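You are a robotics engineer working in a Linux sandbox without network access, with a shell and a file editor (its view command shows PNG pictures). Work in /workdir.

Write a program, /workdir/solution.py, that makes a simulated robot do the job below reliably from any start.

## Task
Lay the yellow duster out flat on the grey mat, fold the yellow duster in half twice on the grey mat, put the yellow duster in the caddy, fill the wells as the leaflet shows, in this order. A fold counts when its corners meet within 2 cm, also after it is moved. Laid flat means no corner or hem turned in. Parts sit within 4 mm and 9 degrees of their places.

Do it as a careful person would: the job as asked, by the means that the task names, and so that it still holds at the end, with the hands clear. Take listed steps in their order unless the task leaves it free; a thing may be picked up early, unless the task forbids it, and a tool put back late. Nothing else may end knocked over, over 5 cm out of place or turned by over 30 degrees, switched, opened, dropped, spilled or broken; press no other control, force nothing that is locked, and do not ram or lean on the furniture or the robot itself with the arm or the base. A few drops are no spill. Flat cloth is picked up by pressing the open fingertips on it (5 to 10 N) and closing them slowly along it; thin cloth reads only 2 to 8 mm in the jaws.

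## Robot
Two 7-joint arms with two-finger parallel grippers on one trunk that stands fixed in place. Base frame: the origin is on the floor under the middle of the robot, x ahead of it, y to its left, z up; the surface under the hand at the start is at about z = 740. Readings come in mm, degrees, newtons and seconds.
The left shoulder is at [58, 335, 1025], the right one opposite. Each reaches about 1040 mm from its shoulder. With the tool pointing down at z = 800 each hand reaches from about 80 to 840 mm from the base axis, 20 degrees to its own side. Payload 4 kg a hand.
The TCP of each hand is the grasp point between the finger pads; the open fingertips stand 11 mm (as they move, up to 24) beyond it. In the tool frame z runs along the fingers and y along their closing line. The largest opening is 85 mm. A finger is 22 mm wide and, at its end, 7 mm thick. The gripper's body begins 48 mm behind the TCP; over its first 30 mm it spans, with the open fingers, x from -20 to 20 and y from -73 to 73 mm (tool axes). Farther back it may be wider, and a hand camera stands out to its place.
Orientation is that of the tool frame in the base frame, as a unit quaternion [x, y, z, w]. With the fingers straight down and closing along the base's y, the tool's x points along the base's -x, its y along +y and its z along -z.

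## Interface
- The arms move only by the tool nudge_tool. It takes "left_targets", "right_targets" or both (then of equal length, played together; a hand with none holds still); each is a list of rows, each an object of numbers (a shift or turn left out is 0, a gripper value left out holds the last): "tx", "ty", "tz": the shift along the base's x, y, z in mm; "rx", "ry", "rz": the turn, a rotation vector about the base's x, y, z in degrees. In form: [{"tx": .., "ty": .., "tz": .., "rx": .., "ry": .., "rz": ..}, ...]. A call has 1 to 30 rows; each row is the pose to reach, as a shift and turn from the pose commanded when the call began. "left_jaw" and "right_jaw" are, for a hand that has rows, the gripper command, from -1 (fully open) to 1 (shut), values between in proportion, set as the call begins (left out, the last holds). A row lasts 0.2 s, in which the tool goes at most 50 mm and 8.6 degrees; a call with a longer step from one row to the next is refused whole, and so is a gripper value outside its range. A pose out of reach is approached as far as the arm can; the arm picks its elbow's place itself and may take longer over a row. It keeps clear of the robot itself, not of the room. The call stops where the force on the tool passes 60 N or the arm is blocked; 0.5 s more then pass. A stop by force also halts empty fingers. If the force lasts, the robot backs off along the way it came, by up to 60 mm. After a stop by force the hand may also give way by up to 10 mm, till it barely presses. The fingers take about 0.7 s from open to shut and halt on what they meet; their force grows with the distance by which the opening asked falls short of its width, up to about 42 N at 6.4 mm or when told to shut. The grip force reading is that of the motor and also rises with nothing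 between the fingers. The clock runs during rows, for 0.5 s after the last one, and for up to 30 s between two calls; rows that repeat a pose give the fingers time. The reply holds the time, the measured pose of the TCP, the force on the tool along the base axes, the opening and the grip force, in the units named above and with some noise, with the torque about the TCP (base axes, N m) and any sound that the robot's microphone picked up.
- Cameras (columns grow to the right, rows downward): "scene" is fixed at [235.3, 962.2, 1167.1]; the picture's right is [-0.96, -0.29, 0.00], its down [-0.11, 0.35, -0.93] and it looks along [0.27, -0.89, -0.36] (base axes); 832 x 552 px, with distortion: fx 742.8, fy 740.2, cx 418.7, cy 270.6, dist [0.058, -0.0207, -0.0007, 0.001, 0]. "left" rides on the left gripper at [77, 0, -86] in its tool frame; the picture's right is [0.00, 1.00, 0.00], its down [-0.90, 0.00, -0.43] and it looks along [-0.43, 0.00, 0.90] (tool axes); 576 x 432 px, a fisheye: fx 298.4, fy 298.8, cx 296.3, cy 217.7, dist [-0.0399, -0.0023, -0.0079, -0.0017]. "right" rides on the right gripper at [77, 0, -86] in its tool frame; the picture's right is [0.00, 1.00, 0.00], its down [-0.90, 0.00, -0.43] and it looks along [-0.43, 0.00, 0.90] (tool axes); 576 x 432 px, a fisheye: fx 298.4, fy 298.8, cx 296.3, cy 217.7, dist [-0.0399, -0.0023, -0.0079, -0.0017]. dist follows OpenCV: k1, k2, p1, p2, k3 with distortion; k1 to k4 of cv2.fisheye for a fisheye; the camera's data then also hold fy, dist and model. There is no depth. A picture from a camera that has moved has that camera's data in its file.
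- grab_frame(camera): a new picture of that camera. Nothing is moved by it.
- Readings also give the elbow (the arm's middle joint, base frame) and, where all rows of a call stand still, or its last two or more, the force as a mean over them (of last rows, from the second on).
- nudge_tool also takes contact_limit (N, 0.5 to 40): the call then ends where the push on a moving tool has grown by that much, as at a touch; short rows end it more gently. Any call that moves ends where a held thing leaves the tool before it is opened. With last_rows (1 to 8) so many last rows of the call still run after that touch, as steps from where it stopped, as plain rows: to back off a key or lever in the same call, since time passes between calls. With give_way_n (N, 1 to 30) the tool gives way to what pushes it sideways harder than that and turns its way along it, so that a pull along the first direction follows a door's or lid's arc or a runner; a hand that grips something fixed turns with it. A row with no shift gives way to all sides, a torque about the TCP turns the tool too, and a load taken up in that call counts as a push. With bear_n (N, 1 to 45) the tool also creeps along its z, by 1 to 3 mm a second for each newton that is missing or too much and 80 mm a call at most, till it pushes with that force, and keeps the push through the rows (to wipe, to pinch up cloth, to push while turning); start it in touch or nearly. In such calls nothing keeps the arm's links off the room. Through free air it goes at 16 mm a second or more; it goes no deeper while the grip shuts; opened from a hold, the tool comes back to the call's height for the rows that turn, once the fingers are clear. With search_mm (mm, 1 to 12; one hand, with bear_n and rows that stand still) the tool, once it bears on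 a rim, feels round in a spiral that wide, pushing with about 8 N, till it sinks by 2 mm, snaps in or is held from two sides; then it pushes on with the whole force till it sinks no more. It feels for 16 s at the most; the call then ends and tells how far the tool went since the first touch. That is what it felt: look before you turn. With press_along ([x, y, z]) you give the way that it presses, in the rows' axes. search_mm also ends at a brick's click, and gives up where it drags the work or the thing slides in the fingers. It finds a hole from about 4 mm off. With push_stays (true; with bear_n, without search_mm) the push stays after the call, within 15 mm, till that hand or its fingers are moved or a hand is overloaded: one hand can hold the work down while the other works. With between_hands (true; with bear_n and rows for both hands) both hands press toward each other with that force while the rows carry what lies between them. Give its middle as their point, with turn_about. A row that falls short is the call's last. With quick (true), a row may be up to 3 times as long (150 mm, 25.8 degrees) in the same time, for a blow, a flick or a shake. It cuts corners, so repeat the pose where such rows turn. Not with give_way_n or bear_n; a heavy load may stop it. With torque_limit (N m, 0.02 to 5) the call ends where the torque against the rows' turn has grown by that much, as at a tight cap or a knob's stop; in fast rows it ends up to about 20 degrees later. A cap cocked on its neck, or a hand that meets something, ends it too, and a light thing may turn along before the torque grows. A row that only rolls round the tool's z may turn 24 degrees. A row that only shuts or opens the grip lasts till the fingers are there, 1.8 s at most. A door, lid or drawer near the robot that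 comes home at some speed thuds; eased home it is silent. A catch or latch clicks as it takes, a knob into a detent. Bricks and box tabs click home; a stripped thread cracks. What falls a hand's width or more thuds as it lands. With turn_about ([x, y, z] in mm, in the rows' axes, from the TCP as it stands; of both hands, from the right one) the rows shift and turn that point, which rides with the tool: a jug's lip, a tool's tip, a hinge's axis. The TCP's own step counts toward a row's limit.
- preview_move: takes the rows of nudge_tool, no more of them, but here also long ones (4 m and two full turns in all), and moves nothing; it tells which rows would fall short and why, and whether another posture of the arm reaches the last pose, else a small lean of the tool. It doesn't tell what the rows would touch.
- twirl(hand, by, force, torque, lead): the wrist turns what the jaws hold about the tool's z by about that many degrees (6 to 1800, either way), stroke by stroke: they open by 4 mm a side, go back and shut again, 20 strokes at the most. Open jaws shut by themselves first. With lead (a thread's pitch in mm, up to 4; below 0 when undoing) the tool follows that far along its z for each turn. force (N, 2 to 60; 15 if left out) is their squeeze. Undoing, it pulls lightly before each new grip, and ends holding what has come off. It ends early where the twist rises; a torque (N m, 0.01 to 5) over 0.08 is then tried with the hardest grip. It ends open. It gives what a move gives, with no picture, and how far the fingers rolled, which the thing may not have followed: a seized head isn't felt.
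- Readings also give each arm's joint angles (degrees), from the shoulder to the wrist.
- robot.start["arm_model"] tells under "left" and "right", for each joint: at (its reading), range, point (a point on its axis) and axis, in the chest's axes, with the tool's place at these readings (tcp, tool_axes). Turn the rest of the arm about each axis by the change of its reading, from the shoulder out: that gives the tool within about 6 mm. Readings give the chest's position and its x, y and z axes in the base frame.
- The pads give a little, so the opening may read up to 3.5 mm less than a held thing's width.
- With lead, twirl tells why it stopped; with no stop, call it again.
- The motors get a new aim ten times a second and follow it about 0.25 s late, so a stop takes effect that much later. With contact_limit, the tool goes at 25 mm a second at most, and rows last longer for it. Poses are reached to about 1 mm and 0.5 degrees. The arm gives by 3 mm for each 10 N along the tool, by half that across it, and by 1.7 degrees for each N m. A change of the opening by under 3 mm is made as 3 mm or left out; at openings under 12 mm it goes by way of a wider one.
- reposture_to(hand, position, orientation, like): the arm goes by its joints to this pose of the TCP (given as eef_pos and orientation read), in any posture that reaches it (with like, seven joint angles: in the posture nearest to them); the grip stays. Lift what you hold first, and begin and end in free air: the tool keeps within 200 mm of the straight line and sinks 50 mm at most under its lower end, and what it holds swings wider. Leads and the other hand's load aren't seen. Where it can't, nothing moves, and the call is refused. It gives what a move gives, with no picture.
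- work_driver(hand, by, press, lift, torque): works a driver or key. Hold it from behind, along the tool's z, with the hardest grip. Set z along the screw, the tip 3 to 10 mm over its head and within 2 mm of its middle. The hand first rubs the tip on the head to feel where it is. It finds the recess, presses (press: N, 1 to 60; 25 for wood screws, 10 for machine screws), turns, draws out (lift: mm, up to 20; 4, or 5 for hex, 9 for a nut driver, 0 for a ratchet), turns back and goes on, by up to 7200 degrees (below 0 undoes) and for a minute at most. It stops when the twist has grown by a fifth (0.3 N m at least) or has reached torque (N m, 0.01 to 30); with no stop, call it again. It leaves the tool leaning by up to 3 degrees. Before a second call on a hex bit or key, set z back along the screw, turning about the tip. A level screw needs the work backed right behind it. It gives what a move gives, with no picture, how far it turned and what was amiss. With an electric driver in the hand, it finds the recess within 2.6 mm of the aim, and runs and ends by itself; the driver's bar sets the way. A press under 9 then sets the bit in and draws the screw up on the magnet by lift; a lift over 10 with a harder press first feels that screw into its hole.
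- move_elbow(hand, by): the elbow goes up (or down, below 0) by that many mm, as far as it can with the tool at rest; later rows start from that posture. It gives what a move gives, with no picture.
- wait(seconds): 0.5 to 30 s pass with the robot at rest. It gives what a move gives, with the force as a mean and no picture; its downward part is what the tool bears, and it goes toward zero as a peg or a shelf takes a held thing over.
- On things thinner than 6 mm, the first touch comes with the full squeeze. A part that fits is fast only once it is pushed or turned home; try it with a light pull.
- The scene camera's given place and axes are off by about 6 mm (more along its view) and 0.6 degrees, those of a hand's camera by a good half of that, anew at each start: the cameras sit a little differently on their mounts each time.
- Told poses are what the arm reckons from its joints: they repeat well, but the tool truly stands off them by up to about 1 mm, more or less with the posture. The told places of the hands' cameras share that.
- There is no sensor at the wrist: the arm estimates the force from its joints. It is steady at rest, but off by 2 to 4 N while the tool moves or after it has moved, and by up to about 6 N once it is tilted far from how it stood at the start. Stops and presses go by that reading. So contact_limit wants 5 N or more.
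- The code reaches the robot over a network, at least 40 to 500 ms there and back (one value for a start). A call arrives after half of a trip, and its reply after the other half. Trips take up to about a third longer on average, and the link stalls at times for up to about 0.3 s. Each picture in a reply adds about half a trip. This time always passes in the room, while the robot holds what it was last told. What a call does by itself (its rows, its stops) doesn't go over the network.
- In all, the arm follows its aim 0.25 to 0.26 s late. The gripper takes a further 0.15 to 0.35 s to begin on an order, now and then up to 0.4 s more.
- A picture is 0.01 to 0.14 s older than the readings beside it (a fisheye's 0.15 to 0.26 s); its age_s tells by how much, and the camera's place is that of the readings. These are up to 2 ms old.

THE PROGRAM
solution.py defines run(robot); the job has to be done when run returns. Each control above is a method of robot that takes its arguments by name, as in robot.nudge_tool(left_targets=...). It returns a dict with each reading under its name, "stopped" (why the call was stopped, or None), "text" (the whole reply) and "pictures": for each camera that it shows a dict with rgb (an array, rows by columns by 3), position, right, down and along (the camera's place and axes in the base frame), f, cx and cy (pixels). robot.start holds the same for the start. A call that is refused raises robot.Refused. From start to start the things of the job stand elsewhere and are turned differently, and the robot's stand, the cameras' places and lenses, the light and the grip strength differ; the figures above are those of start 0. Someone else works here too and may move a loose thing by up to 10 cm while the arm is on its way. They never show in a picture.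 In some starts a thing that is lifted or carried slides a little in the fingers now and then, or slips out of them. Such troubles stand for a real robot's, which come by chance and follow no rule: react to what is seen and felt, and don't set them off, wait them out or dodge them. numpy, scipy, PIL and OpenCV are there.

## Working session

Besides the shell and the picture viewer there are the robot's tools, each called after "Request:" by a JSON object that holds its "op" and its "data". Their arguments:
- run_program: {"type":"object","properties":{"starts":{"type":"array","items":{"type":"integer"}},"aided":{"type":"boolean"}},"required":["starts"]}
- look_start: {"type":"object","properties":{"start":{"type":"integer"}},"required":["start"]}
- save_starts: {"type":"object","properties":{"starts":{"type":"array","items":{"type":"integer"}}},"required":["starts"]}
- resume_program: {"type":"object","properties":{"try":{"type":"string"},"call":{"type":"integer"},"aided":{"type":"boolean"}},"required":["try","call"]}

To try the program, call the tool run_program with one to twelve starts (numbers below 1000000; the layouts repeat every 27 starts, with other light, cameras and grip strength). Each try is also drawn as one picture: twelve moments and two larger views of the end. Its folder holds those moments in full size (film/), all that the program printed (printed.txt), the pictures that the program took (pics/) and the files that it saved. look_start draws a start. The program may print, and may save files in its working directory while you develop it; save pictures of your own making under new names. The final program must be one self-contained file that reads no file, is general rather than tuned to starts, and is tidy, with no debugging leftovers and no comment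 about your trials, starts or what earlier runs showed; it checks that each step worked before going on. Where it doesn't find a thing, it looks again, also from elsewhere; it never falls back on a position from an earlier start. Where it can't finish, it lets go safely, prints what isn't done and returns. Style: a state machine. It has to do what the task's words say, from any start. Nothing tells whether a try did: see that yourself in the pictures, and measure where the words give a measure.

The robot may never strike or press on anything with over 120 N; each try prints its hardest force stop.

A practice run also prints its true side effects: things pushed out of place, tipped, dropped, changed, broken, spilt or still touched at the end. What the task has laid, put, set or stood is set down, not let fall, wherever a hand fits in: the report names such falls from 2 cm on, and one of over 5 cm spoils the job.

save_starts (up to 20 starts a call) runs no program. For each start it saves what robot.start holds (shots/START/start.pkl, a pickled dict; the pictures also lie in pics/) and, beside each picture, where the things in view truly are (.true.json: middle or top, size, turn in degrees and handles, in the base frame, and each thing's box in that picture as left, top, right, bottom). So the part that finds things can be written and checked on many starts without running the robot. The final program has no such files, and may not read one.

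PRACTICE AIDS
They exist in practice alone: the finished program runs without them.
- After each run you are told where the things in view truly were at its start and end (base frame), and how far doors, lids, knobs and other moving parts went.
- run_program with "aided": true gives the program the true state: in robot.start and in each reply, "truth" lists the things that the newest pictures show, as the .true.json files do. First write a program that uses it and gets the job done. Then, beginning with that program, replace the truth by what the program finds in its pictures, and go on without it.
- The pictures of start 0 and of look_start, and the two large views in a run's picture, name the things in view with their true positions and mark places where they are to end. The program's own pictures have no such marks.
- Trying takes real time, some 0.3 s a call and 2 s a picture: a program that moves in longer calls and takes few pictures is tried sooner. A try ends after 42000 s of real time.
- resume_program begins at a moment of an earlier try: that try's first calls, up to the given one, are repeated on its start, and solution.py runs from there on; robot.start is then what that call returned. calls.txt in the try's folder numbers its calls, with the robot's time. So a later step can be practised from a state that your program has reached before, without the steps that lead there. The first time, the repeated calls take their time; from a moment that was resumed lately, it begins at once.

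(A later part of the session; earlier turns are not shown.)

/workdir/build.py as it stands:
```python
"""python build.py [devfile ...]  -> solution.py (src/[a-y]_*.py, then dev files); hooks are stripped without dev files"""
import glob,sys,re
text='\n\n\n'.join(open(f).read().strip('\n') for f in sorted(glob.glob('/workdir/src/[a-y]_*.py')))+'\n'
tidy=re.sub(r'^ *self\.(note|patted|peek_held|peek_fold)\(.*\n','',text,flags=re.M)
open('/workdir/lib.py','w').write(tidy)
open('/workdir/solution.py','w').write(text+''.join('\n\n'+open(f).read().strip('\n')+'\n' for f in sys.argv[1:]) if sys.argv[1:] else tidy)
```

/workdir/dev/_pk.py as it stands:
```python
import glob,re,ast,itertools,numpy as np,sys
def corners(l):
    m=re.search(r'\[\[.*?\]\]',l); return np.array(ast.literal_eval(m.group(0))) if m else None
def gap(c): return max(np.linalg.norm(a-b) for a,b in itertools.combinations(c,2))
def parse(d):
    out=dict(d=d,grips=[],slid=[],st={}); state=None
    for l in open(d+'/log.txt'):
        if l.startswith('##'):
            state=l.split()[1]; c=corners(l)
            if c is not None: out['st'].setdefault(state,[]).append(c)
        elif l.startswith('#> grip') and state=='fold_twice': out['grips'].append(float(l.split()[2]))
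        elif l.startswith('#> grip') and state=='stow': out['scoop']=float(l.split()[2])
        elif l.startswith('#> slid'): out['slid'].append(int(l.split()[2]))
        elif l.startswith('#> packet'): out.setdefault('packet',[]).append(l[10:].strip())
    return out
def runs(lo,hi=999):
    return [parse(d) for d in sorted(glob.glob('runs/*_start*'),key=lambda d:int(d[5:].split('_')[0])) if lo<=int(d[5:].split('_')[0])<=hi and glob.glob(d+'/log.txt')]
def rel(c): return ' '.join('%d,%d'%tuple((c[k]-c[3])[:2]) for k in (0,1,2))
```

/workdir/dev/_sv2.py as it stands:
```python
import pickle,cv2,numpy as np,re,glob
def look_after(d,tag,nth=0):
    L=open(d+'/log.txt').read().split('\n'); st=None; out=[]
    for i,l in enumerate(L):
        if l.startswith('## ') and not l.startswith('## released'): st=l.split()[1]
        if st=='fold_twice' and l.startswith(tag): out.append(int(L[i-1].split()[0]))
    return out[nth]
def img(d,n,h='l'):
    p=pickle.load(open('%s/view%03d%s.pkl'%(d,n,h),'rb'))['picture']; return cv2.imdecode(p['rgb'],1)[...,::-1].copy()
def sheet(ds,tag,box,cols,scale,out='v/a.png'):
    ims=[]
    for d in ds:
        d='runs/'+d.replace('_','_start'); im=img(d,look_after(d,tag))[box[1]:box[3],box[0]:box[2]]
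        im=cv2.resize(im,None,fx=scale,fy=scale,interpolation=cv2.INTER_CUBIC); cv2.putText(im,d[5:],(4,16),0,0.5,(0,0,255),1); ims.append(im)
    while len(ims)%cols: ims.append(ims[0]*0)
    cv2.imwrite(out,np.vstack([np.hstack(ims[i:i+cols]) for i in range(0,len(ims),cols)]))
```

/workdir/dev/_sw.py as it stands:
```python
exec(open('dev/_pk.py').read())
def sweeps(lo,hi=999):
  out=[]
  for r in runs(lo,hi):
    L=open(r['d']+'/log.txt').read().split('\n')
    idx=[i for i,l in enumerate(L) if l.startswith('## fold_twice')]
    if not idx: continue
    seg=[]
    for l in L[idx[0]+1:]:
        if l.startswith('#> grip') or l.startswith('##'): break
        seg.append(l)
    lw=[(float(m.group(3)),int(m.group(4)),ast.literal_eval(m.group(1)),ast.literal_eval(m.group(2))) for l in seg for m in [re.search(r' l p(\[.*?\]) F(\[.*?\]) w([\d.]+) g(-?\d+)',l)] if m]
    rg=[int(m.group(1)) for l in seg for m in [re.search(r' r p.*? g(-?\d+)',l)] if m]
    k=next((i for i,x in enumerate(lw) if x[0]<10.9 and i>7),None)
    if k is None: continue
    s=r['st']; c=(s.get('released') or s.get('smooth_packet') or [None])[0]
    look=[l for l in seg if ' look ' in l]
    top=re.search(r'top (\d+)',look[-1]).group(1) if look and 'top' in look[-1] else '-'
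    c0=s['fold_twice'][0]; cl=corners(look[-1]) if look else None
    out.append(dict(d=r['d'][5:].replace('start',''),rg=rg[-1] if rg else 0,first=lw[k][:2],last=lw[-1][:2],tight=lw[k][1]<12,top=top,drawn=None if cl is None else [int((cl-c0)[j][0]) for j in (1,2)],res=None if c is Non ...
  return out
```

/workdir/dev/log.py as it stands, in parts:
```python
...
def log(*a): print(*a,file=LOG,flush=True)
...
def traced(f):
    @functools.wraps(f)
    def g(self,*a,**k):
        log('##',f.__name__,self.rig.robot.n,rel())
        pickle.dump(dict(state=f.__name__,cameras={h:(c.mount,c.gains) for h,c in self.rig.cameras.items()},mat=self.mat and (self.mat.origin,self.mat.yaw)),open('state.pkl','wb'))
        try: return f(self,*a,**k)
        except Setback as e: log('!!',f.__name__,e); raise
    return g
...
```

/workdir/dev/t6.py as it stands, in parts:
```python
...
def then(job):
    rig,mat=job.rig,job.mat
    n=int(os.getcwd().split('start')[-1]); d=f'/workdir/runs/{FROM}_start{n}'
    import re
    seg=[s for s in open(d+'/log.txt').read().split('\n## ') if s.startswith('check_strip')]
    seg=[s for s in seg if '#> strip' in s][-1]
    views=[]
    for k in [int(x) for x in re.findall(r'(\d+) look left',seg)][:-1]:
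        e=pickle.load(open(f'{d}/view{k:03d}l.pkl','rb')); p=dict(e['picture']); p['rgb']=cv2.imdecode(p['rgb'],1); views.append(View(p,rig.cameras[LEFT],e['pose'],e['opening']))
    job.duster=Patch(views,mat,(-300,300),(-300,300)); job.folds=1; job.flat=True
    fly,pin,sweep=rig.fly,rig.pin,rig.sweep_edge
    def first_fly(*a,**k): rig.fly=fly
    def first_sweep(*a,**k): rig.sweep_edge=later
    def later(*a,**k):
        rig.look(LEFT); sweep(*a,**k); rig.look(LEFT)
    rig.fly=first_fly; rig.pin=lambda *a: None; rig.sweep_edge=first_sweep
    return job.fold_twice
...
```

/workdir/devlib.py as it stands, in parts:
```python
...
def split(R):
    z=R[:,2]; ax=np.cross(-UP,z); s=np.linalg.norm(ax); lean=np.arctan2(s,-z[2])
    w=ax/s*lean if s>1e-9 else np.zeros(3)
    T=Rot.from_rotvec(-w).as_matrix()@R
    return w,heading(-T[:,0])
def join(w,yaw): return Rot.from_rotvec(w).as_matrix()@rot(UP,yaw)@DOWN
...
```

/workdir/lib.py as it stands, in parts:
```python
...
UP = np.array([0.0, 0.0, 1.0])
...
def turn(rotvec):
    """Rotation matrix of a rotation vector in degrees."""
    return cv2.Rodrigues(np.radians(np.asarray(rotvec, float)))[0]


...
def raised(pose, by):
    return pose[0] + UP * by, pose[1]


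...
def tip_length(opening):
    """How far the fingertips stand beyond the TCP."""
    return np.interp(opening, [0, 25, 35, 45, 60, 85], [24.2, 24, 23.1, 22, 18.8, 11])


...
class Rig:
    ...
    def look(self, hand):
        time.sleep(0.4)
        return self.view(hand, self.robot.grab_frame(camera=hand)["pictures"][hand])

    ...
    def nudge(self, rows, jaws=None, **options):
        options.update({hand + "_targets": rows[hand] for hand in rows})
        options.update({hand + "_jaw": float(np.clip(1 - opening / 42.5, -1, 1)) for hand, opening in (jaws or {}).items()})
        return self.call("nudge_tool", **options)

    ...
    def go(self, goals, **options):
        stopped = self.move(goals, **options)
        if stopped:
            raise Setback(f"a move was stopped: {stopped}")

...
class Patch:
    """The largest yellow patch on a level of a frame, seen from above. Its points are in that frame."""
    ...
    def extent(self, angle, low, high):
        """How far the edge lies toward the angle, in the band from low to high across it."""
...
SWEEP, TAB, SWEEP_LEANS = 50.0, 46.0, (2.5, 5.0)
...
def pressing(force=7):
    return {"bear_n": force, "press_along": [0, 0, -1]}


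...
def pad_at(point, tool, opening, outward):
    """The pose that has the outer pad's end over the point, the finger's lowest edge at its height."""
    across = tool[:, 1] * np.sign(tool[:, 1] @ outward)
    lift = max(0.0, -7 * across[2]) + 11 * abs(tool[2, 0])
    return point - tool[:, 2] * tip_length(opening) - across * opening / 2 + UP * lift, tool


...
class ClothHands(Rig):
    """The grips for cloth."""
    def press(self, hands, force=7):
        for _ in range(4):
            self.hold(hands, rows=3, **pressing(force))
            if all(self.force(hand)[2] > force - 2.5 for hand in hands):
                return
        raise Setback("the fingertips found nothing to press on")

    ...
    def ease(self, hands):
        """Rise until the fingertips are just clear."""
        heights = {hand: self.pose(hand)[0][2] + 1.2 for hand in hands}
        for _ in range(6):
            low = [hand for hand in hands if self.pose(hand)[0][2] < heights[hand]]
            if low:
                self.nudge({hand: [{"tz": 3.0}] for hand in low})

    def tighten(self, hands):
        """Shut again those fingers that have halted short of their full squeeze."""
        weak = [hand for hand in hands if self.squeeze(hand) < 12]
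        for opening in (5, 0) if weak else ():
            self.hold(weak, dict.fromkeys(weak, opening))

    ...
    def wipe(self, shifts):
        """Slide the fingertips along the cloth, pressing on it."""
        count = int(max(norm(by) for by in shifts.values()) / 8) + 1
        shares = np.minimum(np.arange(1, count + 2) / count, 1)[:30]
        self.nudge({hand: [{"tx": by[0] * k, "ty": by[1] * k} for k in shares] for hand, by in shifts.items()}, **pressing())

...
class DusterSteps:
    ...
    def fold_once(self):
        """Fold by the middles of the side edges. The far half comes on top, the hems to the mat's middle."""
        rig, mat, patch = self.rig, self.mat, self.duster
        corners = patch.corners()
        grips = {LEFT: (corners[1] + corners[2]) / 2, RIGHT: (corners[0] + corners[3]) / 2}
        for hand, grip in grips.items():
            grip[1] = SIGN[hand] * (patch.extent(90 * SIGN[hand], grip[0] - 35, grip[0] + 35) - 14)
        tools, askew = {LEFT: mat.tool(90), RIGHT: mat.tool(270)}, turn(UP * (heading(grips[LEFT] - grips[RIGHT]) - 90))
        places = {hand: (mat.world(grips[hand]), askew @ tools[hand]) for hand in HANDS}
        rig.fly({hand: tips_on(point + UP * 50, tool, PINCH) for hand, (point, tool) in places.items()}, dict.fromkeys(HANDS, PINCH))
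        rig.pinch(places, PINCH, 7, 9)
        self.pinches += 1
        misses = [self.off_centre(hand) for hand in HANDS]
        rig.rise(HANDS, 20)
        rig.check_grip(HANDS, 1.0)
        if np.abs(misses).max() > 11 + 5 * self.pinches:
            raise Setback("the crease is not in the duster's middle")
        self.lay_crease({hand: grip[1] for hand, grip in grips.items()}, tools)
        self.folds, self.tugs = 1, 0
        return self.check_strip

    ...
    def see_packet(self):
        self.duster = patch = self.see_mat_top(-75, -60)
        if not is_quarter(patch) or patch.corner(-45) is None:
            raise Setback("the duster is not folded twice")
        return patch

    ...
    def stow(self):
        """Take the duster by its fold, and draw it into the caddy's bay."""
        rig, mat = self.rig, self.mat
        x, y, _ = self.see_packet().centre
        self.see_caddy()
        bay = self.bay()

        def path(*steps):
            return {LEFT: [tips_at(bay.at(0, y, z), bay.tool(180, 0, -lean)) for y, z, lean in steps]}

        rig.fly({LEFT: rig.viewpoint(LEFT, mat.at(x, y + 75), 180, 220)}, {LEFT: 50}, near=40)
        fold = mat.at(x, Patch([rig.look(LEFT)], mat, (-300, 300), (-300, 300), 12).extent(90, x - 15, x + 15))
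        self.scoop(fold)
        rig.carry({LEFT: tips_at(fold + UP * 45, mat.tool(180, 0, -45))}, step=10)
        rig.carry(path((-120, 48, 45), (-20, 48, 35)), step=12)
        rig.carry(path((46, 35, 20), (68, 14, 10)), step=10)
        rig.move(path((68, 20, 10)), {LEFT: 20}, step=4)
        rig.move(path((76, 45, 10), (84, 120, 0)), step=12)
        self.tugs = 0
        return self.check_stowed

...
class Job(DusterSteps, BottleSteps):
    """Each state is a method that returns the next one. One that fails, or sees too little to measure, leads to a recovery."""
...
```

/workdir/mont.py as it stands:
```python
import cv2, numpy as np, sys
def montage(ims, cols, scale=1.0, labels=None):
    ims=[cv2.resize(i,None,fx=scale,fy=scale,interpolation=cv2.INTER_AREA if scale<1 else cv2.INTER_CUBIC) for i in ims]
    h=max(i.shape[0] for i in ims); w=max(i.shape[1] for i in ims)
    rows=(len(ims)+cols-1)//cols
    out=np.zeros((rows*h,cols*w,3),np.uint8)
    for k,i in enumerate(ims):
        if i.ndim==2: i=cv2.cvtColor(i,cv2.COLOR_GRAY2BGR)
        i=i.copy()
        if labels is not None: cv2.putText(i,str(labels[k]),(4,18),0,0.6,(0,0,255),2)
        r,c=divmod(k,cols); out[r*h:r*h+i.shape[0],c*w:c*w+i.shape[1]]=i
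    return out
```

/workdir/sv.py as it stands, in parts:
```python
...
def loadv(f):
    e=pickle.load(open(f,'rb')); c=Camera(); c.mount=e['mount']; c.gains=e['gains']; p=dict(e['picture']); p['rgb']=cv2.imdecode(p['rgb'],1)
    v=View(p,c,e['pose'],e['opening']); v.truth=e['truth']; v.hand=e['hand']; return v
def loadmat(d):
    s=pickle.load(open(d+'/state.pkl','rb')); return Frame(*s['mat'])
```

```bash
cd /workdir && cat > dev/_pm.py <<'E'
from sv import *
exec(open('dev/_pk.py').read())
def views_in(d,state,nth,until='#> packet'):
    L=open(d+'/log.txt').read().split('\n'); idx=[i for i,l in enumerate(L) if l.startswith('## '+state+' ')]
    out=[]
    for l in L[idx[nth]+1:]:
        if l.startswith(until) or l.startswith('## '): break
        if ' look left' in l: out.append(loadv('%s/view%03dl.pkl'%(d,int(l.split()[0]))))
    return out
def data(lo):
  rows=[]
  for r in runs(lo):
    s=r['st']; d=r['d']
    if not all(k in s for k in ('fold_twice','smooth_packet','stow','check_strip')): continue
    try:
        mat=loadmat(d); vs=views_in(d,'check_strip',-1,'#> strip')[:-1]
        P=lambda vs,z=1.0: Patch(vs,mat,(-300,300),(-300,300),z)
        st=P(vs); hem=st.extent(0,-100,100); band=(hem-45,hem-12)
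        row=dict(d=d,sl=st.extent(90,*band),sr=-st.extent(270,*band),c=s['fold_twice'][-1],hem=hem)
        for k,state in (('a','smooth_packet'),('b','stow')):
            vs=views_in(d,state,0); p=P(vs); h=p.extent(0,-110,-40); b=(h-45,h-12)
            row[k]=dict(l=P(vs,10).extent(90,*b),r=-p.extent(270,*b),h=h,c=s[state][0])
        row['end']=s.get('check_stowed'); rows.append(row)
    except Exception as e: print(d,repr(e))
  return rows
E
python - <<'E'
exec(open('dev/_pm.py').read())
R=data(114); pickle.dump(R,open('dev/_pm.pkl','wb'))
for r in sorted(R,key=lambda r:(r['a']['c'][1]-r['a']['c'][0])[1]):
    a=r['a']; c=a['c']; b=r['b']; cb=b['c']
    print(r['d'][5:].replace('start',''),'c1-c0 %d c2-c0 %d c3-c0 %d z1 %d z2 %d'%((c[1]-c[0])[1],(c[2]-c[0])[1],(c[3]-c[0])[1],c[1,2],c[2,2]),'| over %.1f fold %.1f'%(r['sr']-a['r'],2*a['l']-r['sl']-r['sr']),'| b: %d %d %d over %.1f fold %.1f gap %d'%((cb[1]-cb[0])[1],(cb[2]-cb[0])[1],(cb[3]-cb[0])[1],r['sr']-b['r'],2*b['l']-r['sl']-r['sr'],gap(cb)))
E
```

```text
114_418 c1-c0 -31 c2-c0 -7 c3-c0 -12 z1 2 z2 17 | over 16.0 fold -11.0 | b: -34 -15 -13 over 18.0 fold -13.0 gap 40
114_401 c1-c0 -27 c2-c0 -6 c3-c0 -8 z1 2 z2 20 | over 13.0 fold -7.0 | b: -29 -13 -8 over 14.0 fold -9.0 gap 37
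114_423 c1-c0 -16 c2-c0 7 c3-c0 2 z1 7 z2 21 | over 11.0 fold -7.0 | b: -17 -2 2 over 11.0 fold -7.0 gap 33
125_704 c1-c0 -16 c2-c0 -4 c3-c0 9 z1 8 z2 16 | over 20.0 fold -23.0 | b: -18 -11 9 over 20.0 fold -27.0 gap 32
130_770 c1-c0 -15 c2-c0 1 c3-c0 8 z1 3 z2 22 | over 20.0 fold -19.0 | b: -16 -8 11 over 23.0 fold -27.0 gap 28
129_758 c1-c0 -14 c2-c0 3 c3-c0 10 z1 4 z2 18 | over 17.0 fold -15.0 | b: -20 -5 10 over 23.0 fold -21.0 gap 30
114_414 c1-c0 -10 c2-c0 -1 c3-c0 -1 z1 4 z2 14 | over 2.0 fold -11.0 | b: -10 -4 1 over 4.0 fold -13.0 gap 21
129_765 c1-c0 -10 c2-c0 12 c3-c0 11 z1 1 z2 25 | over 18.0 fold -15.0 | b: -15 -1 12 over 22.0 fold -21.0 gap 27
130_777 c1-c0 -10 c2-c0 4 c3-c0 11 z1 7 z2 14 | over 16.0 fold -12.0 | b: -11 0 12 over 17.0 fold -18.0 gap 23
114_411 c1-c0 -9 c2-c0 2 c3-c0 -1 z1 8 z2 16 | over 4.0 fold -12.0 | b: -11 -5 -1 over 5.0 fold -14.0 gap 17
121_708 c1-c0 -8 c2-c0 3 c3-c0 1 z1 6 z2 17 | over 11.0 fold -18.0 | b: -9 -4 1 over 11.0 fold -22.0 gap 13
125_735 c1-c0 -8 c2-c0 9 c3-c0 10 z1 4 z2 22 | over 15.0 fold -19.0 | b: -9 -2 10 over 16.0 fold -25.0 gap 19
125_707 c1-c0 -8 c2-c0 9 c3-c0 7 z1 4 z2 16 | over 11.0 fold -9.0 | b: -8 3 8 over 12.0 fold -15.0 gap 16
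115_418 c1-c0 -7 c2-c0 9 c3-c0 6 z1 4 z2 18 | over 11.0 fold -13.0 | b: -8 1 6 over 12.0 fold -15.0 gap 15
121_718 c1-c0 -7 c2-c0 5 c3-c0 11 z1 10 z2 15 | over 11.0 fold -9.0 | b: -9 -2 11 over 13.0 fold -17.0 gap 20
114_413 c1-c0 -5 c2-c0 7 c3-c0 3 z1 4 z2 20 | over -2.0 fold -3.0 | b: -7 0 3 over -1.0 fold -3.0 gap 14
129_769 c1-c0 -5 c2-c0 20 c3-c0 10 z1 5 z2 29 | over 12.0 fold -9.0 | b: -8 10 12 over 17.0 fold -13.0 gap 21
129_764 c1-c0 -5 c2-c0 13 c3-c0 13 z1 5 z2 18 | over 8.0 fold 0.0 | b: -7 7 16 over 12.0 fold -6.0 gap 23
130_776 c1-c0 -5 c2-c0 -8 c3-c0 13 z1 1 z2 12 | over 13.0 fold -26.0 | b: -8 -12 14 over 18.0 fold -30.0 gap 27
130_773 c1-c0 -4 c2-c0 9 c3-c0 10 z1 3 z2 13 | over 7.0 fold -9.0 | b: -8 2 11 over 11.0 fold -15.0 gap 20
114_416 c1-c0 -3 c2-c0 9 c3-c0 9 z1 7 z2 15 | over 6.0 fold -7.0 | b: -4 5 10 over 7.0 fold -9.0 gap 14
127_757 c1-c0 -3 c2-c0 12 c3-c0 5 z1 7 z2 16 | over 9.0 fold -10.0 | b: -11 3 5 over 16.0 fold -14.0 gap 17
129_767 c1-c0 -3 c2-c0 13 c3-c0 12 z1 6 z2 19 | over 9.0 fold -8.0 | b: -5 8 16 over 13.0 fold -12.0 gap 21
129_761 c1-c0 -3 c2-c0 13 c3-c0 8 z1 4 z2 12 | over 6.0 fold -4.0 | b: -5 8 9 over 9.0 fold -6.0 gap 16
116_562 c1-c0 -2 c2-c0 5 c3-c0 13 z1 8 z2 16 | over 8.0 fold -12.0 | b: -3 0 13 over 9.0 fold -14.0 gap 16
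116_540 c1-c0 -2 c2-c0 6 c3-c0 15 z1 1 z2 17 | over 6.0 fold -10.0 | b: -2 0 16 over 7.0 fold -16.0 gap 19
116_486 c1-c0 -1 c2-c0 12 c3-c0 13 z1 8 z2 24 | over 7.0 fold -8.0 | b: -5 4 16 over 14.0 fold -18.0 gap 21
125_730 c1-c0 -1 c2-c0 12 c3-c0 16 z1 6 z2 18 | over 6.0 fold -1.0 | b: -2 4 16 over 6.0 fold -11.0 gap 18
114_415 c1-c0 0 c2-c0 19 c3-c0 9 z1 7 z2 17 | over 0.0 fold -5.0 | b: -2 11 9 over 2.0 fold -9.0 gap 15
115_414 c1-c0 0 c2-c0 14 c3-c0 10 z1 6 z2 22 | over 10.0 fold -9.0 | b: -1 5 12 over 12.0 fold -17.0 gap 13
116_508 c1-c0 0 c2-c0 11 c3-c0 12 z1 3 z2 13 | over 7.0 fold -4.0 | b: -2 7 13 over 9.0 fold -8.0 gap 15
127_750 c1-c0 0 c2-c0 12 c3-c0 13 z1 6 z2 9 | over 5.0 fold -6.0 | b: -1 8 14 over 7.0 fold -6.0 gap 15
115_443 c1-c0 1 c2-c0 9 c3-c0 15 z1 5 z2 17 | over 5.0 fold -10.0 | b: 0 1 15 over 7.0 fold -16.0 gap 17
116_503 c1-c0 1 c2-c0 8 c3-c0 13 z1 4 z2 16 | over 4.0 fold -8.0 | b: 0 3 17 over 8.0 fold -16.0 gap 18
115_449 c1-c0 2 c2-c0 15 c3-c0 22 z1 2 z2 20 | over 3.0 fold 3.0 | b: 1 6 22 over 4.0 fold -3.0 gap 22
115_454 c1-c0 2 c2-c0 5 c3-c0 17 z1 3 z2 13 | over 6.0 fold -11.0 | b: 2 1 18 over 7.0 fold -15.0 gap 19
116_543 c1-c0 2 c2-c0 13 c3-c0 13 z1 4 z2 16 | over 4.0 fold -5.0 | b: 2 8 14 over 5.0 fold -9.0 gap 14
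116_513 c1-c0 2 c2-c0 12 c3-c0 12 z1 4 z2 19 | over 4.0 fold -1.0 | b: -2 4 13 over 8.0 fold -9.0 gap 18
116_530 c1-c0 2 c2-c0 9 c3-c0 12 z1 2 z2 14 | over 0.0 fold -1.0 | b: 2 5 13 over 2.0 fold -7.0 gap 13
121_710 c1-c0 2 c2-c0 12 c3-c0 14 z1 7 z2 18 | over 3.0 fold -1.0 | b: -2 3 14 over 5.0 fold -7.0 gap 16
125_733 c1-c0 2 c2-c0 13 c3-c0 55 z1 15 z2 20 | over 39.0 fold -34.0 | b: -3 3 55 over 40.0 fold -40.0 gap 58
114_408 c1-c0 3 c2-c0 13 c3-c0 6 z1 6 z2 16 | over -8.0 fold 1.0 | b: 2 7 6 over -8.0 fold -1.0 gap 13
115_453 c1-c0 3 c2-c0 8 c3-c0 7 z1 3 z2 18 | over 7.0 fold -12.0 | b: 2 2 8 over 9.0 fold -16.0 gap 11
115_432 c1-c0 3 c2-c0 11 c3-c0 15 z1 3 z2 19 | over 3.0 fold -3.0 | b: 1 3 15 over 4.0 fold -9.0 gap 15
115_401 c1-c0 3 c2-c0 10 c3-c0 16 z1 4 z2 17 | over 2.0 fold -7.0 | b: 2 3 16 over 3.0 fold -11.0 gap 16
115_438 c1-c0 3 c2-c0 10 c3-c0 13 z1 1 z2 17 | over 5.0 fold -7.0 | b: 2 4 13 over 5.0 fold -11.0 gap 14
116_535 c1-c0 3 c2-c0 13 c3-c0 15 z1 5 z2 18 | over 6.0 fold -7.0 | b: 1 5 15 over 7.0 fold -9.0 gap 15
127_748 c1-c0 3 c2-c0 14 c3-c0 13 z1 5 z2 13 | over 4.0 fold -4.0 | b: 1 8 14 over 6.0 fold -8.0 gap 14
115_458 c1-c0 4 c2-c0 12 c3-c0 11 z1 2 z2 20 | over 2.0 fold -7.0 | b: 3 5 12 over 5.0 fold -9.0 gap 13
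125_731 c1-c0 4 c2-c0 11 c3-c0 14 z1 5 z2 15 | over 2.0 fold -5.0 | b: 5 9 16 over 3.0 fold -7.0 gap 16
129_763 c1-c0 4 c2-c0 12 c3-c0 16 z1 2 z2 17 | over 1.0 fold -1.0 | b: 4 7 17 over 1.0 fold -5.0 gap 17
129_762 c1-c0 4 c2-c0 10 c3-c0 10 z1 5 z2 16 | over 6.0 fold -10.0 | b: 0 4 12 over 10.0 fold -16.0 gap 12
130_775 c1-c0 4 c2-c0 17 c3-c0 12 z1 3 z2 21 | over 4.0 fold -5.0 | b: 4 10 13 over 4.0 fold -7.0 gap 15
114_412 c1-c0 5 c2-c0 12 c3-c0 6 z1 3 z2 15 | over -4.0 fold 0.0 | b: 4 6 6 over -3.0 fold -2.0 gap 10
121_702 c1-c0 5 c2-c0 14 c3-c0 13 z1 3 z2 20 | over 1.0 fold -5.0 | b: 3 7 16 over 6.0 fold -11.0 gap 16
121_716 c1-c0 5 c2-c0 15 c3-c0 15 z1 7 z2 19 | over 3.0 fold -3.0 | b: 5 9 16 over 3.0 fold -7.0 gap 16
127_754 c1-c0 5 c2-c0 11 c3-c0 8 z1 5 z2 19 | over 0.0 fold -4.0 | b: 5 7 9 over 1.0 fold -6.0 gap 15
127_756 c1-c0 5 c2-c0 15 c3-c0 10 z1 9 z2 16 | over 2.0 fold -5.0 | b: 4 9 11 over 3.0 fold -7.0 gap 13
130_778 c1-c0 5 c2-c0 11 c3-c0 11 z1 2 z2 16 | over 5.0 fold -6.0 | b: 3 5 11 over 6.0 fold -10.0 gap 13
130_774 c1-c0 5 c2-c0 14 c3-c0 10 z1 4 z2 21 | over 1.0 fold -5.0 | b: 0 5 11 over 7.0 fold -11.0 gap 11
115_423 c1-c0 6 c2-c0 13 c3-c0 13 z1 6 z2 20 | over 2.0 fold -3.0 | b: 4 5 13 over 4.0 fold -5.0 gap 13
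121_714 c1-c0 6 c2-c0 13 c3-c0 10 z1 8 z2 15 | over 1.0 fold -6.0 | b: 4 8 12 over 3.0 fold -8.0 gap 12
125_734 c1-c0 6 c2-c0 14 c3-c0 17 z1 2 z2 17 | over 3.0 fold -4.0 | b: 6 11 20 over 6.0 fold -8.0 gap 20
127_751 c1-c0 6 c2-c0 13 c3-c0 17 z1 4 z2 17 | over 3.0 fold -4.0 | b: 6 8 19 over 5.0 fold -8.0 gap 19
130_780 c1-c0 6 c2-c0 21 c3-c0 16 z1 10 z2 21 | over 3.0 fold -7.0 | b: 4 15 19 over 6.0 fold -7.0 gap 19
130_771 c1-c0 6 c2-c0 13 c3-c0 12 z1 9 z2 17 | over 2.0 fold -9.0 | b: 5 8 13 over 2.0 fold -11.0 gap 13
116_489 c1-c0 7 c2-c0 16 c3-c0 19 z1 5 z2 21 | over 3.0 fold -5.0 | b: 6 9 20 over 4.0 fold -7.0 gap 20
121_722 c1-c0 7 c2-c0 16 c3-c0 16 z1 5 z2 19 | over 1.0 fold 2.0 | b: 4 9 16 over 2.0 fold -4.0 gap 16
129_768 c1-c0 7 c2-c0 17 c3-c0 10 z1 2 z2 11 | over 2.0 fold -5.0 | b: 6 13 11 over 3.0 fold -7.0 gap 15
130_781 c1-c0 7 c2-c0 16 c3-c0 11 z1 4 z2 17 | over 2.0 fold -8.0 | b: 6 10 12 over 2.0 fold -10.0 gap 15
121_706 c1-c0 8 c2-c0 9 c3-c0 15 z1 5 z2 11 | over 1.0 fold 1.0 | b: 10 5 17 over 2.0 fold -3.0 gap 64
125_723 c1-c0 8 c2-c0 15 c3-c0 15 z1 9 z2 15 | over 3.0 fold -6.0 | b: 6 9 15 over 3.0 fold -6.0 gap 15
127_755 c1-c0 8 c2-c0 14 c3-c0 11 z1 5 z2 20 | over 2.0 fold -4.0 | b: 5 7 11 over 3.0 fold -6.0 gap 14
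129_759 c1-c0 8 c2-c0 18 c3-c0 17 z1 8 z2 17 | over 3.0 fold -3.0 | b: 6 15 23 over 10.0 fold -5.0 gap 23
130_779 c1-c0 8 c2-c0 17 c3-c0 12 z1 2 z2 9 | over 3.0 fold -4.0 | b: 8 14 12 over 3.0 fold -4.0 gap 16
114_435 c1-c0 9 c2-c0 16 c3-c0 12 z1 3 z2 17 | over -4.0 fold 7.0 | b: 7 9 12 over -3.0 fold 5.0 gap 14
115_446 c1-c0 9 c2-c0 5 c3-c0 20 z1 9 z2 16 | over 1.0 fold -13.0 | b: 9 -1 21 over 2.0 fold -17.0 gap 37
116_557 c1-c0 9 c2-c0 17 c3-c0 14 z1 1 z2 13 | over 4.0 fold -7.0 | b: 8 12 14 over 5.0 fold -7.0 gap 15
125_732 c1-c0 9 c2-c0 14 c3-c0 12 z1 5 z2 19 | over 1.0 fold -8.0 | b: 7 6 12 over 2.0 fold -10.0 gap 12
125_706 c1-c0 9 c2-c0 18 c3-c0 11 z1 3 z2 17 | over 2.0 fold -6.0 | b: 5 11 11 over 3.0 fold -8.0 gap 15
125_703 c1-c0 9 c2-c0 17 c3-c0 12 z1 1 z2 6 | over 2.0 fold -2.0 | b: 7 13 12 over 2.0 fold -4.0 gap 18
127_749 c1-c0 9 c2-c0 18 c3-c0 15 z1 3 z2 15 | over 1.0 fold -2.0 | b: 8 13 15 over 1.0 fold -2.0 gap 17
114_433 c1-c0 10 c2-c0 20 c3-c0 15 z1 5 z2 15 | over 5.0 fold -4.0 | b: 10 16 16 over 5.0 fold -4.0 gap 19
127_752 c1-c0 10 c2-c0 20 c3-c0 16 z1 1 z2 14 | over 3.0 fold -2.0 | b: 10 16 16 over 3.0 fold -4.0 gap 20
127_746 c1-c0 10 c2-c0 18 c3-c0 17 z1 2 z2 10 | over 3.0 fold -3.0 | b: 9 15 18 over 4.0 fold -5.0 gap 18
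129_760 c1-c0 10 c2-c0 26 c3-c0 9 z1 10 z2 26 | over 2.0 fold -4.0 | b: 8 18 9 over 3.0 fold -6.0 gap 24
116_516 c1-c0 11 c2-c0 14 c3-c0 7 z1 2 z2 12 | over 1.0 fold -11.0 | b: 9 8 7 over 2.0 fold -11.0 gap 10
121_720 c1-c0 13 c2-c0 19 c3-c0 14 z1 6 z2 17 | over 1.0 fold -1.0 | b: 12 13 14 over 1.0 fold -3.0 gap 17
121_712 c1-c0 13 c2-c0 18 c3-c0 16 z1 7 z2 13 | over 1.0 fold -1.0 | b: 12 12 16 over 1.0 fold -1.0 gap 16
127_753 c1-c0 13 c2-c0 19 c3-c0 16 z1 2 z2 14 | over 3.0 fold 0.0 | b: 12 14 17 over 4.0 fold -4.0 gap 17
127_747 c1-c0 28 c2-c0 35 c3-c0 8 z1 28 z2 32 | over 0.0 fold -6.0 | b: 27 30 8 over 0.0 fold -6.0 gap 36
125_724 c1-c0 50 c2-c0 8 c3-c0 63 z1 33 z2 18 | over 46.0 fold -75.0 | b: 51 -1 62 over 61.0 fold -75.0 gap 84
129_766 c1-c0 55 c2-c0 99 c3-c0 2 z1 22 z2 5 | over 0.0 fold -12.0 | b: 46 94 3 over 1.0 fold -18.0 gap 94
130_772 c1-c0 70 c2-c0 175 c3-c0 11 z1 4 z2 18 | over 0.0 fold 20.0 | b: 68 179 15 over 3.0 fold 20.0 gap 189
```

```bash
cd /workdir && ls dev | tr '\n' ' '; for d in dev/src_1*; do echo $d $(grep -h "^SWEEP\|^TAB" $d/h_cloth.py); done; for d in 103 107; do sed -n '/def sweep_edge/,/def wipe/p' dev/src_$d/h_cloth.py; done; cat dev/resume.py dev/t7.py
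```

```text
_b.py _bt.py _c.py _cv.py _d.py _e.py _f2.py _fb.py _fb2.py _flat.py _leaf.py _len.py _lo.py _p.py _pk.py _pm.pkl _pm.py _pr.py _rim.py _smoke.py _so.py _strip.py _sv2.py _sw.py _t_b.py _t_p.py _tr.py _v.py bot.py bottles.pkl calib.pkl ed.py flat.py h_cloth_082.py.txt h_cloth_scoop.py.txt judge.py k0.py lay.py log.py mats.pkl mock.py offs.pkl queue_412.txt queue_413.txt queue_414.txt queue_433.txt queue_435.txt resume.py sheet.py solution_124.py src_087 src_103 src_107 src_116 src_118 src_123 src_125 src_129 src_before_103 starts.py strips.pkl survey.py t1.py t2.py t3.py t4.py t5.py t6.py t7.py v1.py var.py x10.py x2.py x3.py x4.py x5.py x6.py x7.py x8.py x9.py dev/src_103 TAB = 34.0
dev/src_107 TAB = 34.0
dev/src_116 SWEEP, TAB, SWEEP_LEANS = 50.0, 46.0, (2.5, 5.0)
dev/src_118 SWEEP, TAB, SWEEP_LEANS = 50.0, 46.0, (2.5, 5.0)
dev/src_123 SWEEP, TAB, SWEEP_LEANS = 50.0, 46.0, (2.5, 5.0)
dev/src_125 SWEEP, TAB, SWEEP_LEANS = 50.0, 46.0, (2.5, 5.0)
dev/src_129 SWEEP, TAB, SWEEP_LEANS = 50.0, 46.0, (2.5, 5.0)
# resume harness: FROM = run number; then(job) gives the first state
def run(robot):
    global JOB
    n=int(os.getcwd().split('start')[-1]); s=pickle.load(open(f'/workdir/runs/{FROM}_start{n}/state.pkl','rb'))
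    spy=Spy(robot); first=pickle.load(open('/workdir/shots/0/start.pkl','rb'))
    spy.start={'arm_model':first['arm_model'],'chest position':first['chest position'],**robot.start,'pictures':first['pictures']}
    JOB=job=Job(spy); job.mat=Frame(*s['mat'])
    for h,(mount,gains) in s['cameras'].items(): job.rig.cameras[h].mount,job.rig.cameras[h].gains=mount,gains
    if 'left_eef_pos' not in robot.start: job.rig.call('wait',seconds=0.5)
    job.survey=lambda: then(job)
    job.run(); log('## end',job.rig.robot.n,rel())
FROM='127'
MOST_SETBACKS=0
def then(job):
    rig,mat=job.rig,job.mat; job.folds=2; job.flat=True
    tips=mat.local(rig.pose(LEFT)[0]+rig.pose(LEFT)[1][:,2]*24); log('#> tips',tips.round())
    goal=level(tips)+[0,60,0]
    rig.look(LEFT)
    def at(y,z,lean=10): return tips_at(mat.world(goal+[0,y,z]),mat.tool(180,0,lean))
    rig.move({LEFT:[at(-70,80),at(25,70)]},{LEFT:0},step=15); rig.look(LEFT)
    for z in ZS:
        rig.move({LEFT:[at(25,60),at(25,z)]},step=10)
        rig.move({LEFT:at(-55,z)},step=6); rig.move({LEFT:[at(-70,80)]},step=15); rig.look(LEFT)
    return job.smooth_packet
ZS=(17,)
Job.finish=lambda self: None
Job.find_bottles=lambda self: None
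```

```bash
cd /workdir && grep -h "^## check_strip\|^## fold_twice" runs/129_start767/log.txt runs/130_start772/log.txt runs/129_start766/log.txt | cut -c1-100; cat > dev/t8.py <<'E'
MOST_SETBACKS=0
START=os.getcwd().split('start')[-1]
q=open('/workdir/dev/queue.txt').read().split('\n'); open('/workdir/dev/queue.txt','w').write('\n'.join(q[1:]))
PRE=0; PEEK=True; FORCE=7
exec(q[0]); log('#> variant',q[0])
def sweep_edge(self, hand, edge, tool, outward):
    gaps, axis = [*np.linspace(SWEEP, 13, int((SWEEP-13)/7.4+1.5)), 0], np.cross(outward, UP)
    lean = (SWEEP_LEANS[1] - SWEEP_LEANS[0]) / (len(gaps) - 1)
    pose = pad_at(edge + outward * (SWEEP - TAB + PRE), turn(-SWEEP_LEANS[0] * axis) @ tool, SWEEP, outward)
    self.go({hand: [raised(pose, z) for z in (35, 18, 2)]})
    self.press([hand],FORCE)
    if PRE: self.wipe({hand:-outward*PRE})
    if PEEK: self.look(hand)
    for last, gap in zip(gaps, gaps[1:]):
        by = outward * ((max(gap, 2) - last) / 2 + np.radians(lean) * tip_length(gap))
        step = dict(zip(("tx", "ty", "rx", "ry"), [*by[:2], *(-lean * axis[:2])]))
        self.nudge({hand: [{key: k * step[key] for key in step} for k in ((0, 1) if gap else (0, 0.5, 1))]}, {hand: gap}, **pressing(FORCE))
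        if PEEK: self.look(hand)
    self.ease([hand])
    self.tighten([hand])
ClothHands.sweep_edge=sweep_edge
def then(job):
    job.folds=1; job.flat=True; job.tugs=5
    return job.check_strip
Job.finish=lambda self: None
Job.smooth_packet=traced(type('f',(),{'__name__':'smooth_packet','__call__':lambda s,j:None})())
def smooth_packet(self): self.see_packet()
Job.smooth_packet=traced(smooth_packet)
E
cat > dev/queue.txt <<'E'
FROM=129
FROM=129; SWEEP,TAB,SWEEP_LEANS=38.,34.,(3.2,5.)
E
python build.py dev/log.py dev/resume.py dev/t8.py; head -3 runs/129_start767/calls.txt
```

```text
## check_strip 97 [[-14, -166, 1], [-8, 135, 4], [-16, 144, 1], [-18, -151, 1]] top 15 open 0.53
## check_strip 112 [[-24, -160, 2], [-17, 141, 6], [-16, 144, 2], [-18, -152, 1]] top 14 open 0.53
## fold_twice 122 [[-24, -160, 2], [-17, 141, 6], [-16, 144, 2], [-18, -152, 1]] top 14 open 0.53
## check_strip 89 [[8, -150, 1], [-1, 150, 4], [-3, 154, 1], [0, -142, 1]] top 14 open 0.52
## check_strip 104 [[1, -150, 1], [-2, 150, 4], [-3, 154, 1], [0, -142, 1]] top 13 open 0.53
## fold_twice 114 [[1, -150, 1], [-2, 150, 4], [-3, 154, 1], [0, -142, 1]] top 13 open 0.53
## check_strip 94 [[6, -153, 2], [6, 146, 3], [-1, 153, 1], [-2, -146, 1]] top 14 open 0.52
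## check_strip 109 [[0, -150, 2], [-2, 150, 5], [-2, 153, 1], [-2, -146, 1]] top 14 open 0.52
## check_strip 124 [[6, -141, 2], [-3, 158, 4], [-1, 153, 1], [-2, -146, 1]] top 17 open 0.52
## check_strip 139 [[-3, -146, 2], [-6, 153, 5], [-1, 153, 1], [-2, -146, 1]] top 14 open 0.52
## fold_twice 149 [[-3, -146, 2], [-6, 153, 5], [-1, 153, 1], [-2, -146, 1]] top 14 open 0.52
1 9.6 s reposture_to
2 20.2 s reposture_to
3 20.8 s grab_frame
```

Request:
{"op": "resume_program", "data": {"try": "129_start767", "call": 112, "aided": true}}

```text
start 767: the program ran to its end; ended at 317 s after 49 calls; force stops 0; side effects: none; picture: runs/131_start767/film.png
truly, at the start (base frame, mm): yellow duster middle [735.0, -456.0, 741.0], its own corners [[940.0, -536.0, 741.0], [815.0, -261.0, 742.0], [538.0, -385.0, 741.0], [680.0, -540.0, 749.0]], 98% lying open; grey mat top [595.0, -100.0, 744.0], turned -86.0 degrees; caddy top [531.0, 220.0, 746.0], turned -90.0 degrees; caddy middle [580.0, 220.0, 755.0], turned -90.0 degrees; silver paint bottle middle [399.0, 395.0, 755.0], turned -94.0 degrees; gold paint bottle middle [690.0, 477.0, 783.0], turned -159.0 degrees; black paint bottle middle [715.0, 368.0, 783.0], turned -123.0 degrees; white glue bottle middle [648.0, 558.0, 757.0], turned -7.0 degrees; red paint dauber middle [423.0, 445.0, 770.0], turned -60.0 degrees; blue paint dauber middle [628.0, 443.0, 776.0], turned 170.0 degrees; green paint dauber middle [520.0, 338.0, 769.0], turned 103.0 degrees; orange paint dauber middle [580.0, 337.0, 770.0], turned 56.0 degrees; grey mat middle [595.0, -100.0, 742.0], turned -86.0 degrees
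truly, at the end (base frame, mm): yellow duster middle [513.0, -192.0, 749.0], its own corners [[586.0, -265.0, 745.0], [580.0, -215.0, 764.0], [562.0, -179.0, 748.0], [588.0, -253.0, 745.0]], 25% lying open; grey mat top [595.0, -100.0, 744.0], turned -86.0 degrees; caddy top [531.0, 220.0, 746.0], turned -90.0 degrees; caddy middle [580.0, 220.0, 755.0], turned -90.0 degrees; silver paint bottle middle [399.0, 395.0, 755.0], turned -94.0 degrees; gold paint bottle middle [690.0, 477.0, 783.0], turned -159.0 degrees; black paint bottle middle [715.0, 368.0, 783.0], turned -123.0 degrees; white glue bottle middle [648.0, 558.0, 757.0], turned -7.0 degrees; red paint dauber middle [423.0, 445.0, 770.0], turned -60.0 degrees; blue paint dauber middle [628.0, 443.0, 776.0], turned 170.0 degrees; green paint dauber middle [520.0, 338.0, 769.0], turned 103.0 degrees; orange paint dauber middle [580.0, 337.0, 770.0], turned 56.0 degrees; grey mat middle [595.0, -100.0, 742.0], turned -86.0 degrees
```

Request:
{"op": "resume_program", "data": {"try": "129_start767", "call": 112, "aided": true}}

```text
start 767: the program ran to its end; ended at 306 s after 42 calls; force stops 0; side effects: none; picture: runs/132_start767/film.png
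truly, at the start (base frame, mm): yellow duster middle [735.0, -456.0, 741.0], its own corners [[940.0, -536.0, 741.0], [815.0, -261.0, 742.0], [538.0, -385.0, 741.0], [680.0, -540.0, 749.0]], 98% lying open; grey mat top [595.0, -100.0, 744.0], turned -86.0 degrees; caddy top [531.0, 220.0, 746.0], turned -90.0 degrees; caddy middle [580.0, 220.0, 755.0], turned -90.0 degrees; silver paint bottle middle [399.0, 395.0, 755.0], turned -94.0 degrees; gold paint bottle middle [690.0, 477.0, 783.0], turned -159.0 degrees; black paint bottle middle [715.0, 368.0, 783.0], turned -123.0 degrees; white glue bottle middle [648.0, 558.0, 757.0], turned -7.0 degrees; red paint dauber middle [423.0, 445.0, 770.0], turned -60.0 degrees; blue paint dauber middle [628.0, 443.0, 776.0], turned 170.0 degrees; green paint dauber middle [520.0, 338.0, 769.0], turned 103.0 degrees; orange paint dauber middle [580.0, 337.0, 770.0], turned 56.0 degrees; grey mat middle [595.0, -100.0, 742.0], turned -86.0 degrees
truly, at the end (base frame, mm): yellow duster middle [518.0, -179.0, 750.0], its own corners [[585.0, -264.0, 746.0], [491.0, -212.0, 746.0], [596.0, -131.0, 745.0], [588.0, -253.0, 745.0]], 30% lying open; grey mat top [595.0, -101.0, 744.0], turned -86.0 degrees; caddy top [531.0, 220.0, 746.0], turned -90.0 degrees; caddy middle [580.0, 220.0, 755.0], turned -90.0 degrees; silver paint bottle middle [399.0, 395.0, 755.0], turned -94.0 degrees; gold paint bottle middle [690.0, 477.0, 783.0], turned -159.0 degrees; black paint bottle middle [715.0, 368.0, 783.0], turned -123.0 degrees; white glue bottle middle [648.0, 558.0, 757.0], turned -7.0 degrees; red paint dauber middle [423.0, 445.0, 770.0], turned -60.0 degrees; blue paint dauber middle [628.0, 443.0, 776.0], turned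 170.0 degrees; green paint dauber middle [520.0, 338.0, 769.0], turned 103.0 degrees; orange paint dauber middle [580.0, 337.0, 770.0], turned 56.0 degrees; grey mat middle [595.0, -101.0, 742.0], turned -86.0 degrees
```

```bash
cd /workdir; for d in runs/13[12]_start767; do grep "^##\|^#>\|^!!" $d/log.txt; done; grep "^#> strip" runs/129_start766/log.txt
```

```text
#> variant FROM=129
## check_strip 0 [[-24, -160, 2], [-17, 141, 6], [-16, 144, 2], [-18, -152, 1]] top 14 open 0.53
#> strip 0 -7 -5
## fold_twice 10 [[-24, -160, 2], [-17, 141, 6], [-16, 144, 2], [-18, -152, 1]] top 14 open 0.53
#> grip 2.9 0.0
## released [[-20, -164, 1], [-24, -109, 15], [-38, -68, 4], [-17, -152, 1]] top 28 open 0.25
## smooth_packet 46 [[-20, -164, 1], [-23, -113, 20], [-39, -76, 4], [-17, -152, 1]] top 30 open 0.25
#> packet [154. 152.] -5
## end 49 [[-20, -164, 1], [-23, -113, 20], [-39, -76, 4], [-17, -152, 1]] top 30 open 0.25
#> variant FROM=129; SWEEP,TAB,SWEEP_LEANS=38.,34.,(3.2,5.)
## check_strip 0 [[-24, -160, 2], [-17, 141, 6], [-16, 144, 2], [-18, -152, 1]] top 14 open 0.53
#> strip 0 -7 -4
## fold_twice 10 [[-24, -160, 2], [-17, 141, 6], [-16, 144, 2], [-18, -152, 1]] top 14 open 0.53
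#> grip 2.0 0.0014935662
## released [[-21, -163, 2], [-112, -105, 2], [-4, -26, 1], [-17, -152, 1]] top 36 open 0.30
## smooth_packet 39 [[-21, -163, 2], [-112, -105, 2], [-2, -30, 1], [-17, -152, 1]] top 30 open 0.30
#> packet [181. 184.] -1
## end 42 [[-21, -163, 2], [-112, -105, 2], [-2, -30, 1], [-17, -152, 1]] top 30 open 0.30
#> strip 5 -7 6
#> strip -1 -16 0
#> strip 4 0 6
#> strip 0 -2 -3
```

```bash
cd /workdir && cat >> dev/_sv2.py <<'E'
def steps(ds,box=(196,130,396,300),scale=1.25,most=8):
    rows=[]
    for d in ds:
        d='runs/'+d.replace('_','_start'); L=open(d+'/log.txt').read().split('\n')
        i=[i for i,l in enumerate(L) if l.startswith('## fold_twice')][0]
        ns=[int(l.split()[0]) for l in L[i:] if ' look left' in l][1:1+most]
        ims=[cv2.resize(img(d,n)[box[1]:box[3],box[0]:box[2]],None,fx=scale,fy=scale,interpolation=cv2.INTER_CUBIC) for n in ns]
        for im,n in zip(ims,ns): cv2.putText(im,d[5:8]+' %d'%n,(4,16),0,0.5,(0,0,255),1)
        while len(ims)<most: ims.append(ims[0]*0)
        rows.append(np.hstack(ims))
    cv2.imwrite('v/a.png',np.vstack(rows))
E
python - <<'E'
exec(open('dev/_sv2.py').read())
steps(['131_767','132_767'],(166,60,406,320),1.05)
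E
awk '/^## fold_twice/{f=1} f{print} /^#> grip/{exit}' runs/131_start767/log.txt | sed 's/ q\[[^]]*\]//g' | cut -c1-110 | tail -20
```

```text
18 look left [[-24, -160, 2], [-17, 141, 6], [-16, 144, 2], [-18, -152, 2]] top 13 open 0.53
19 nudge t258 l p[486, 16, 767] F[-2, 7, 6] w43.9 g5  
20 look left [[-24, -160, 2], [-16, 141, 6], [-16, 144, 1], [-18, -152, 2]] top 13 open 0.52
21 nudge t260 l p[487, 12, 768] F[-2, 5, 6] w35.2 g3  
22 look left [[-24, -160, 2], [-17, 139, 5], [-17, 144, 2], [-18, -152, 2]] top 16 open 0.51
23 nudge t262 l p[488, 11, 769] F[-1, 8, 8] w26.8 g4  
24 look left [[-25, -160, 2], [-22, 139, 3], [-24, 144, 1], [-18, -152, 2]] top 19 open 0.50
25 nudge t265 l p[488, 6, 769] F[-2, 6, 7] w20.0 g4  
26 look left [[-24, -160, 2], [-29, 140, 3], [-29, 145, 0], [-17, -152, 2]] top 19 open 0.48
27 nudge t271 l p[488, 1, 769] F[-3, 5, 9] w12.0 g1  
28 look left [[-24, -160, 2], [-31, 139, 3], [-34, 144, 0], [-17, -152, 2]] top 18 open 0.48
29 nudge t278 l p[488, -3, 769] F[-2, 6, 10] w4.0 g7  
30 look left [[-24, -160, 2], [-34, 138, 10], [-44, 142, 6], [-17, -152, 2]] top 21 open 0.48
31 nudge t280 l p[488, -4, 769] F[-1, 3, 4] w4.0 g6  
32 nudge t280 l p[486, -6, 770] F[0, 0, -2] w3.2 g4  
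33 nudge t281 l p[486, -6, 773] F[-1, -1, -2] w3.2 g4  
34 nudge t283 l p[486, -6, 773] F[-1, 0, -2] w4.8 g0  
35 nudge t284 l p[487, -7, 773] F[-2, -1, -1] w2.9 g30  
36 look left [[-24, -160, 2], [-38, 135, 2], [-46, 141, 3], [-17, -152, 2]] top 23 open 0.47
#> grip 2.9 0.0
```

View /workdir/v/a.png

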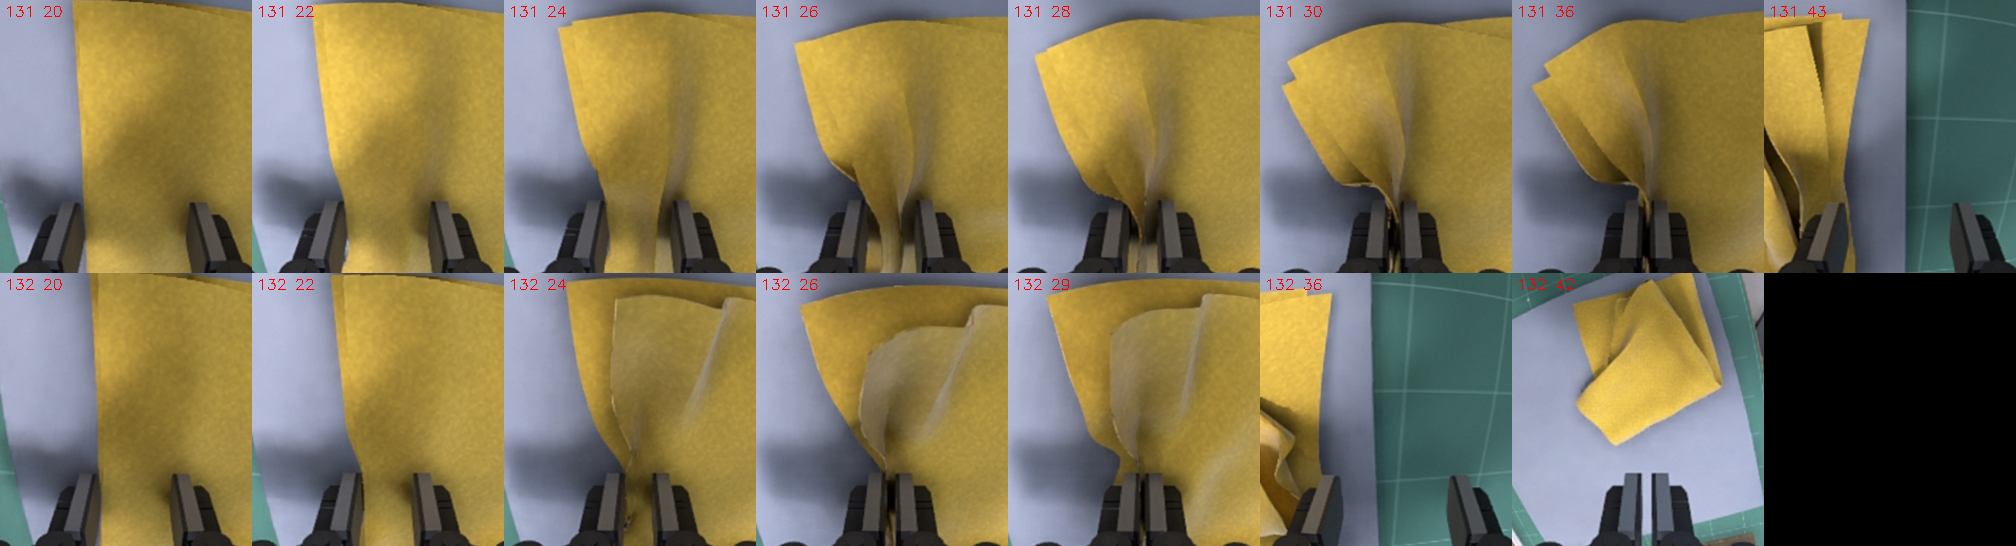

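```bash
cd /workdir && cat > dev/queue.txt <<'E'
FROM=129; PRE=6
FROM=129; SWEEP,TAB,SWEEP_LEANS=64.,60.,(2.,5.)
E
```

```text
(no output)
```

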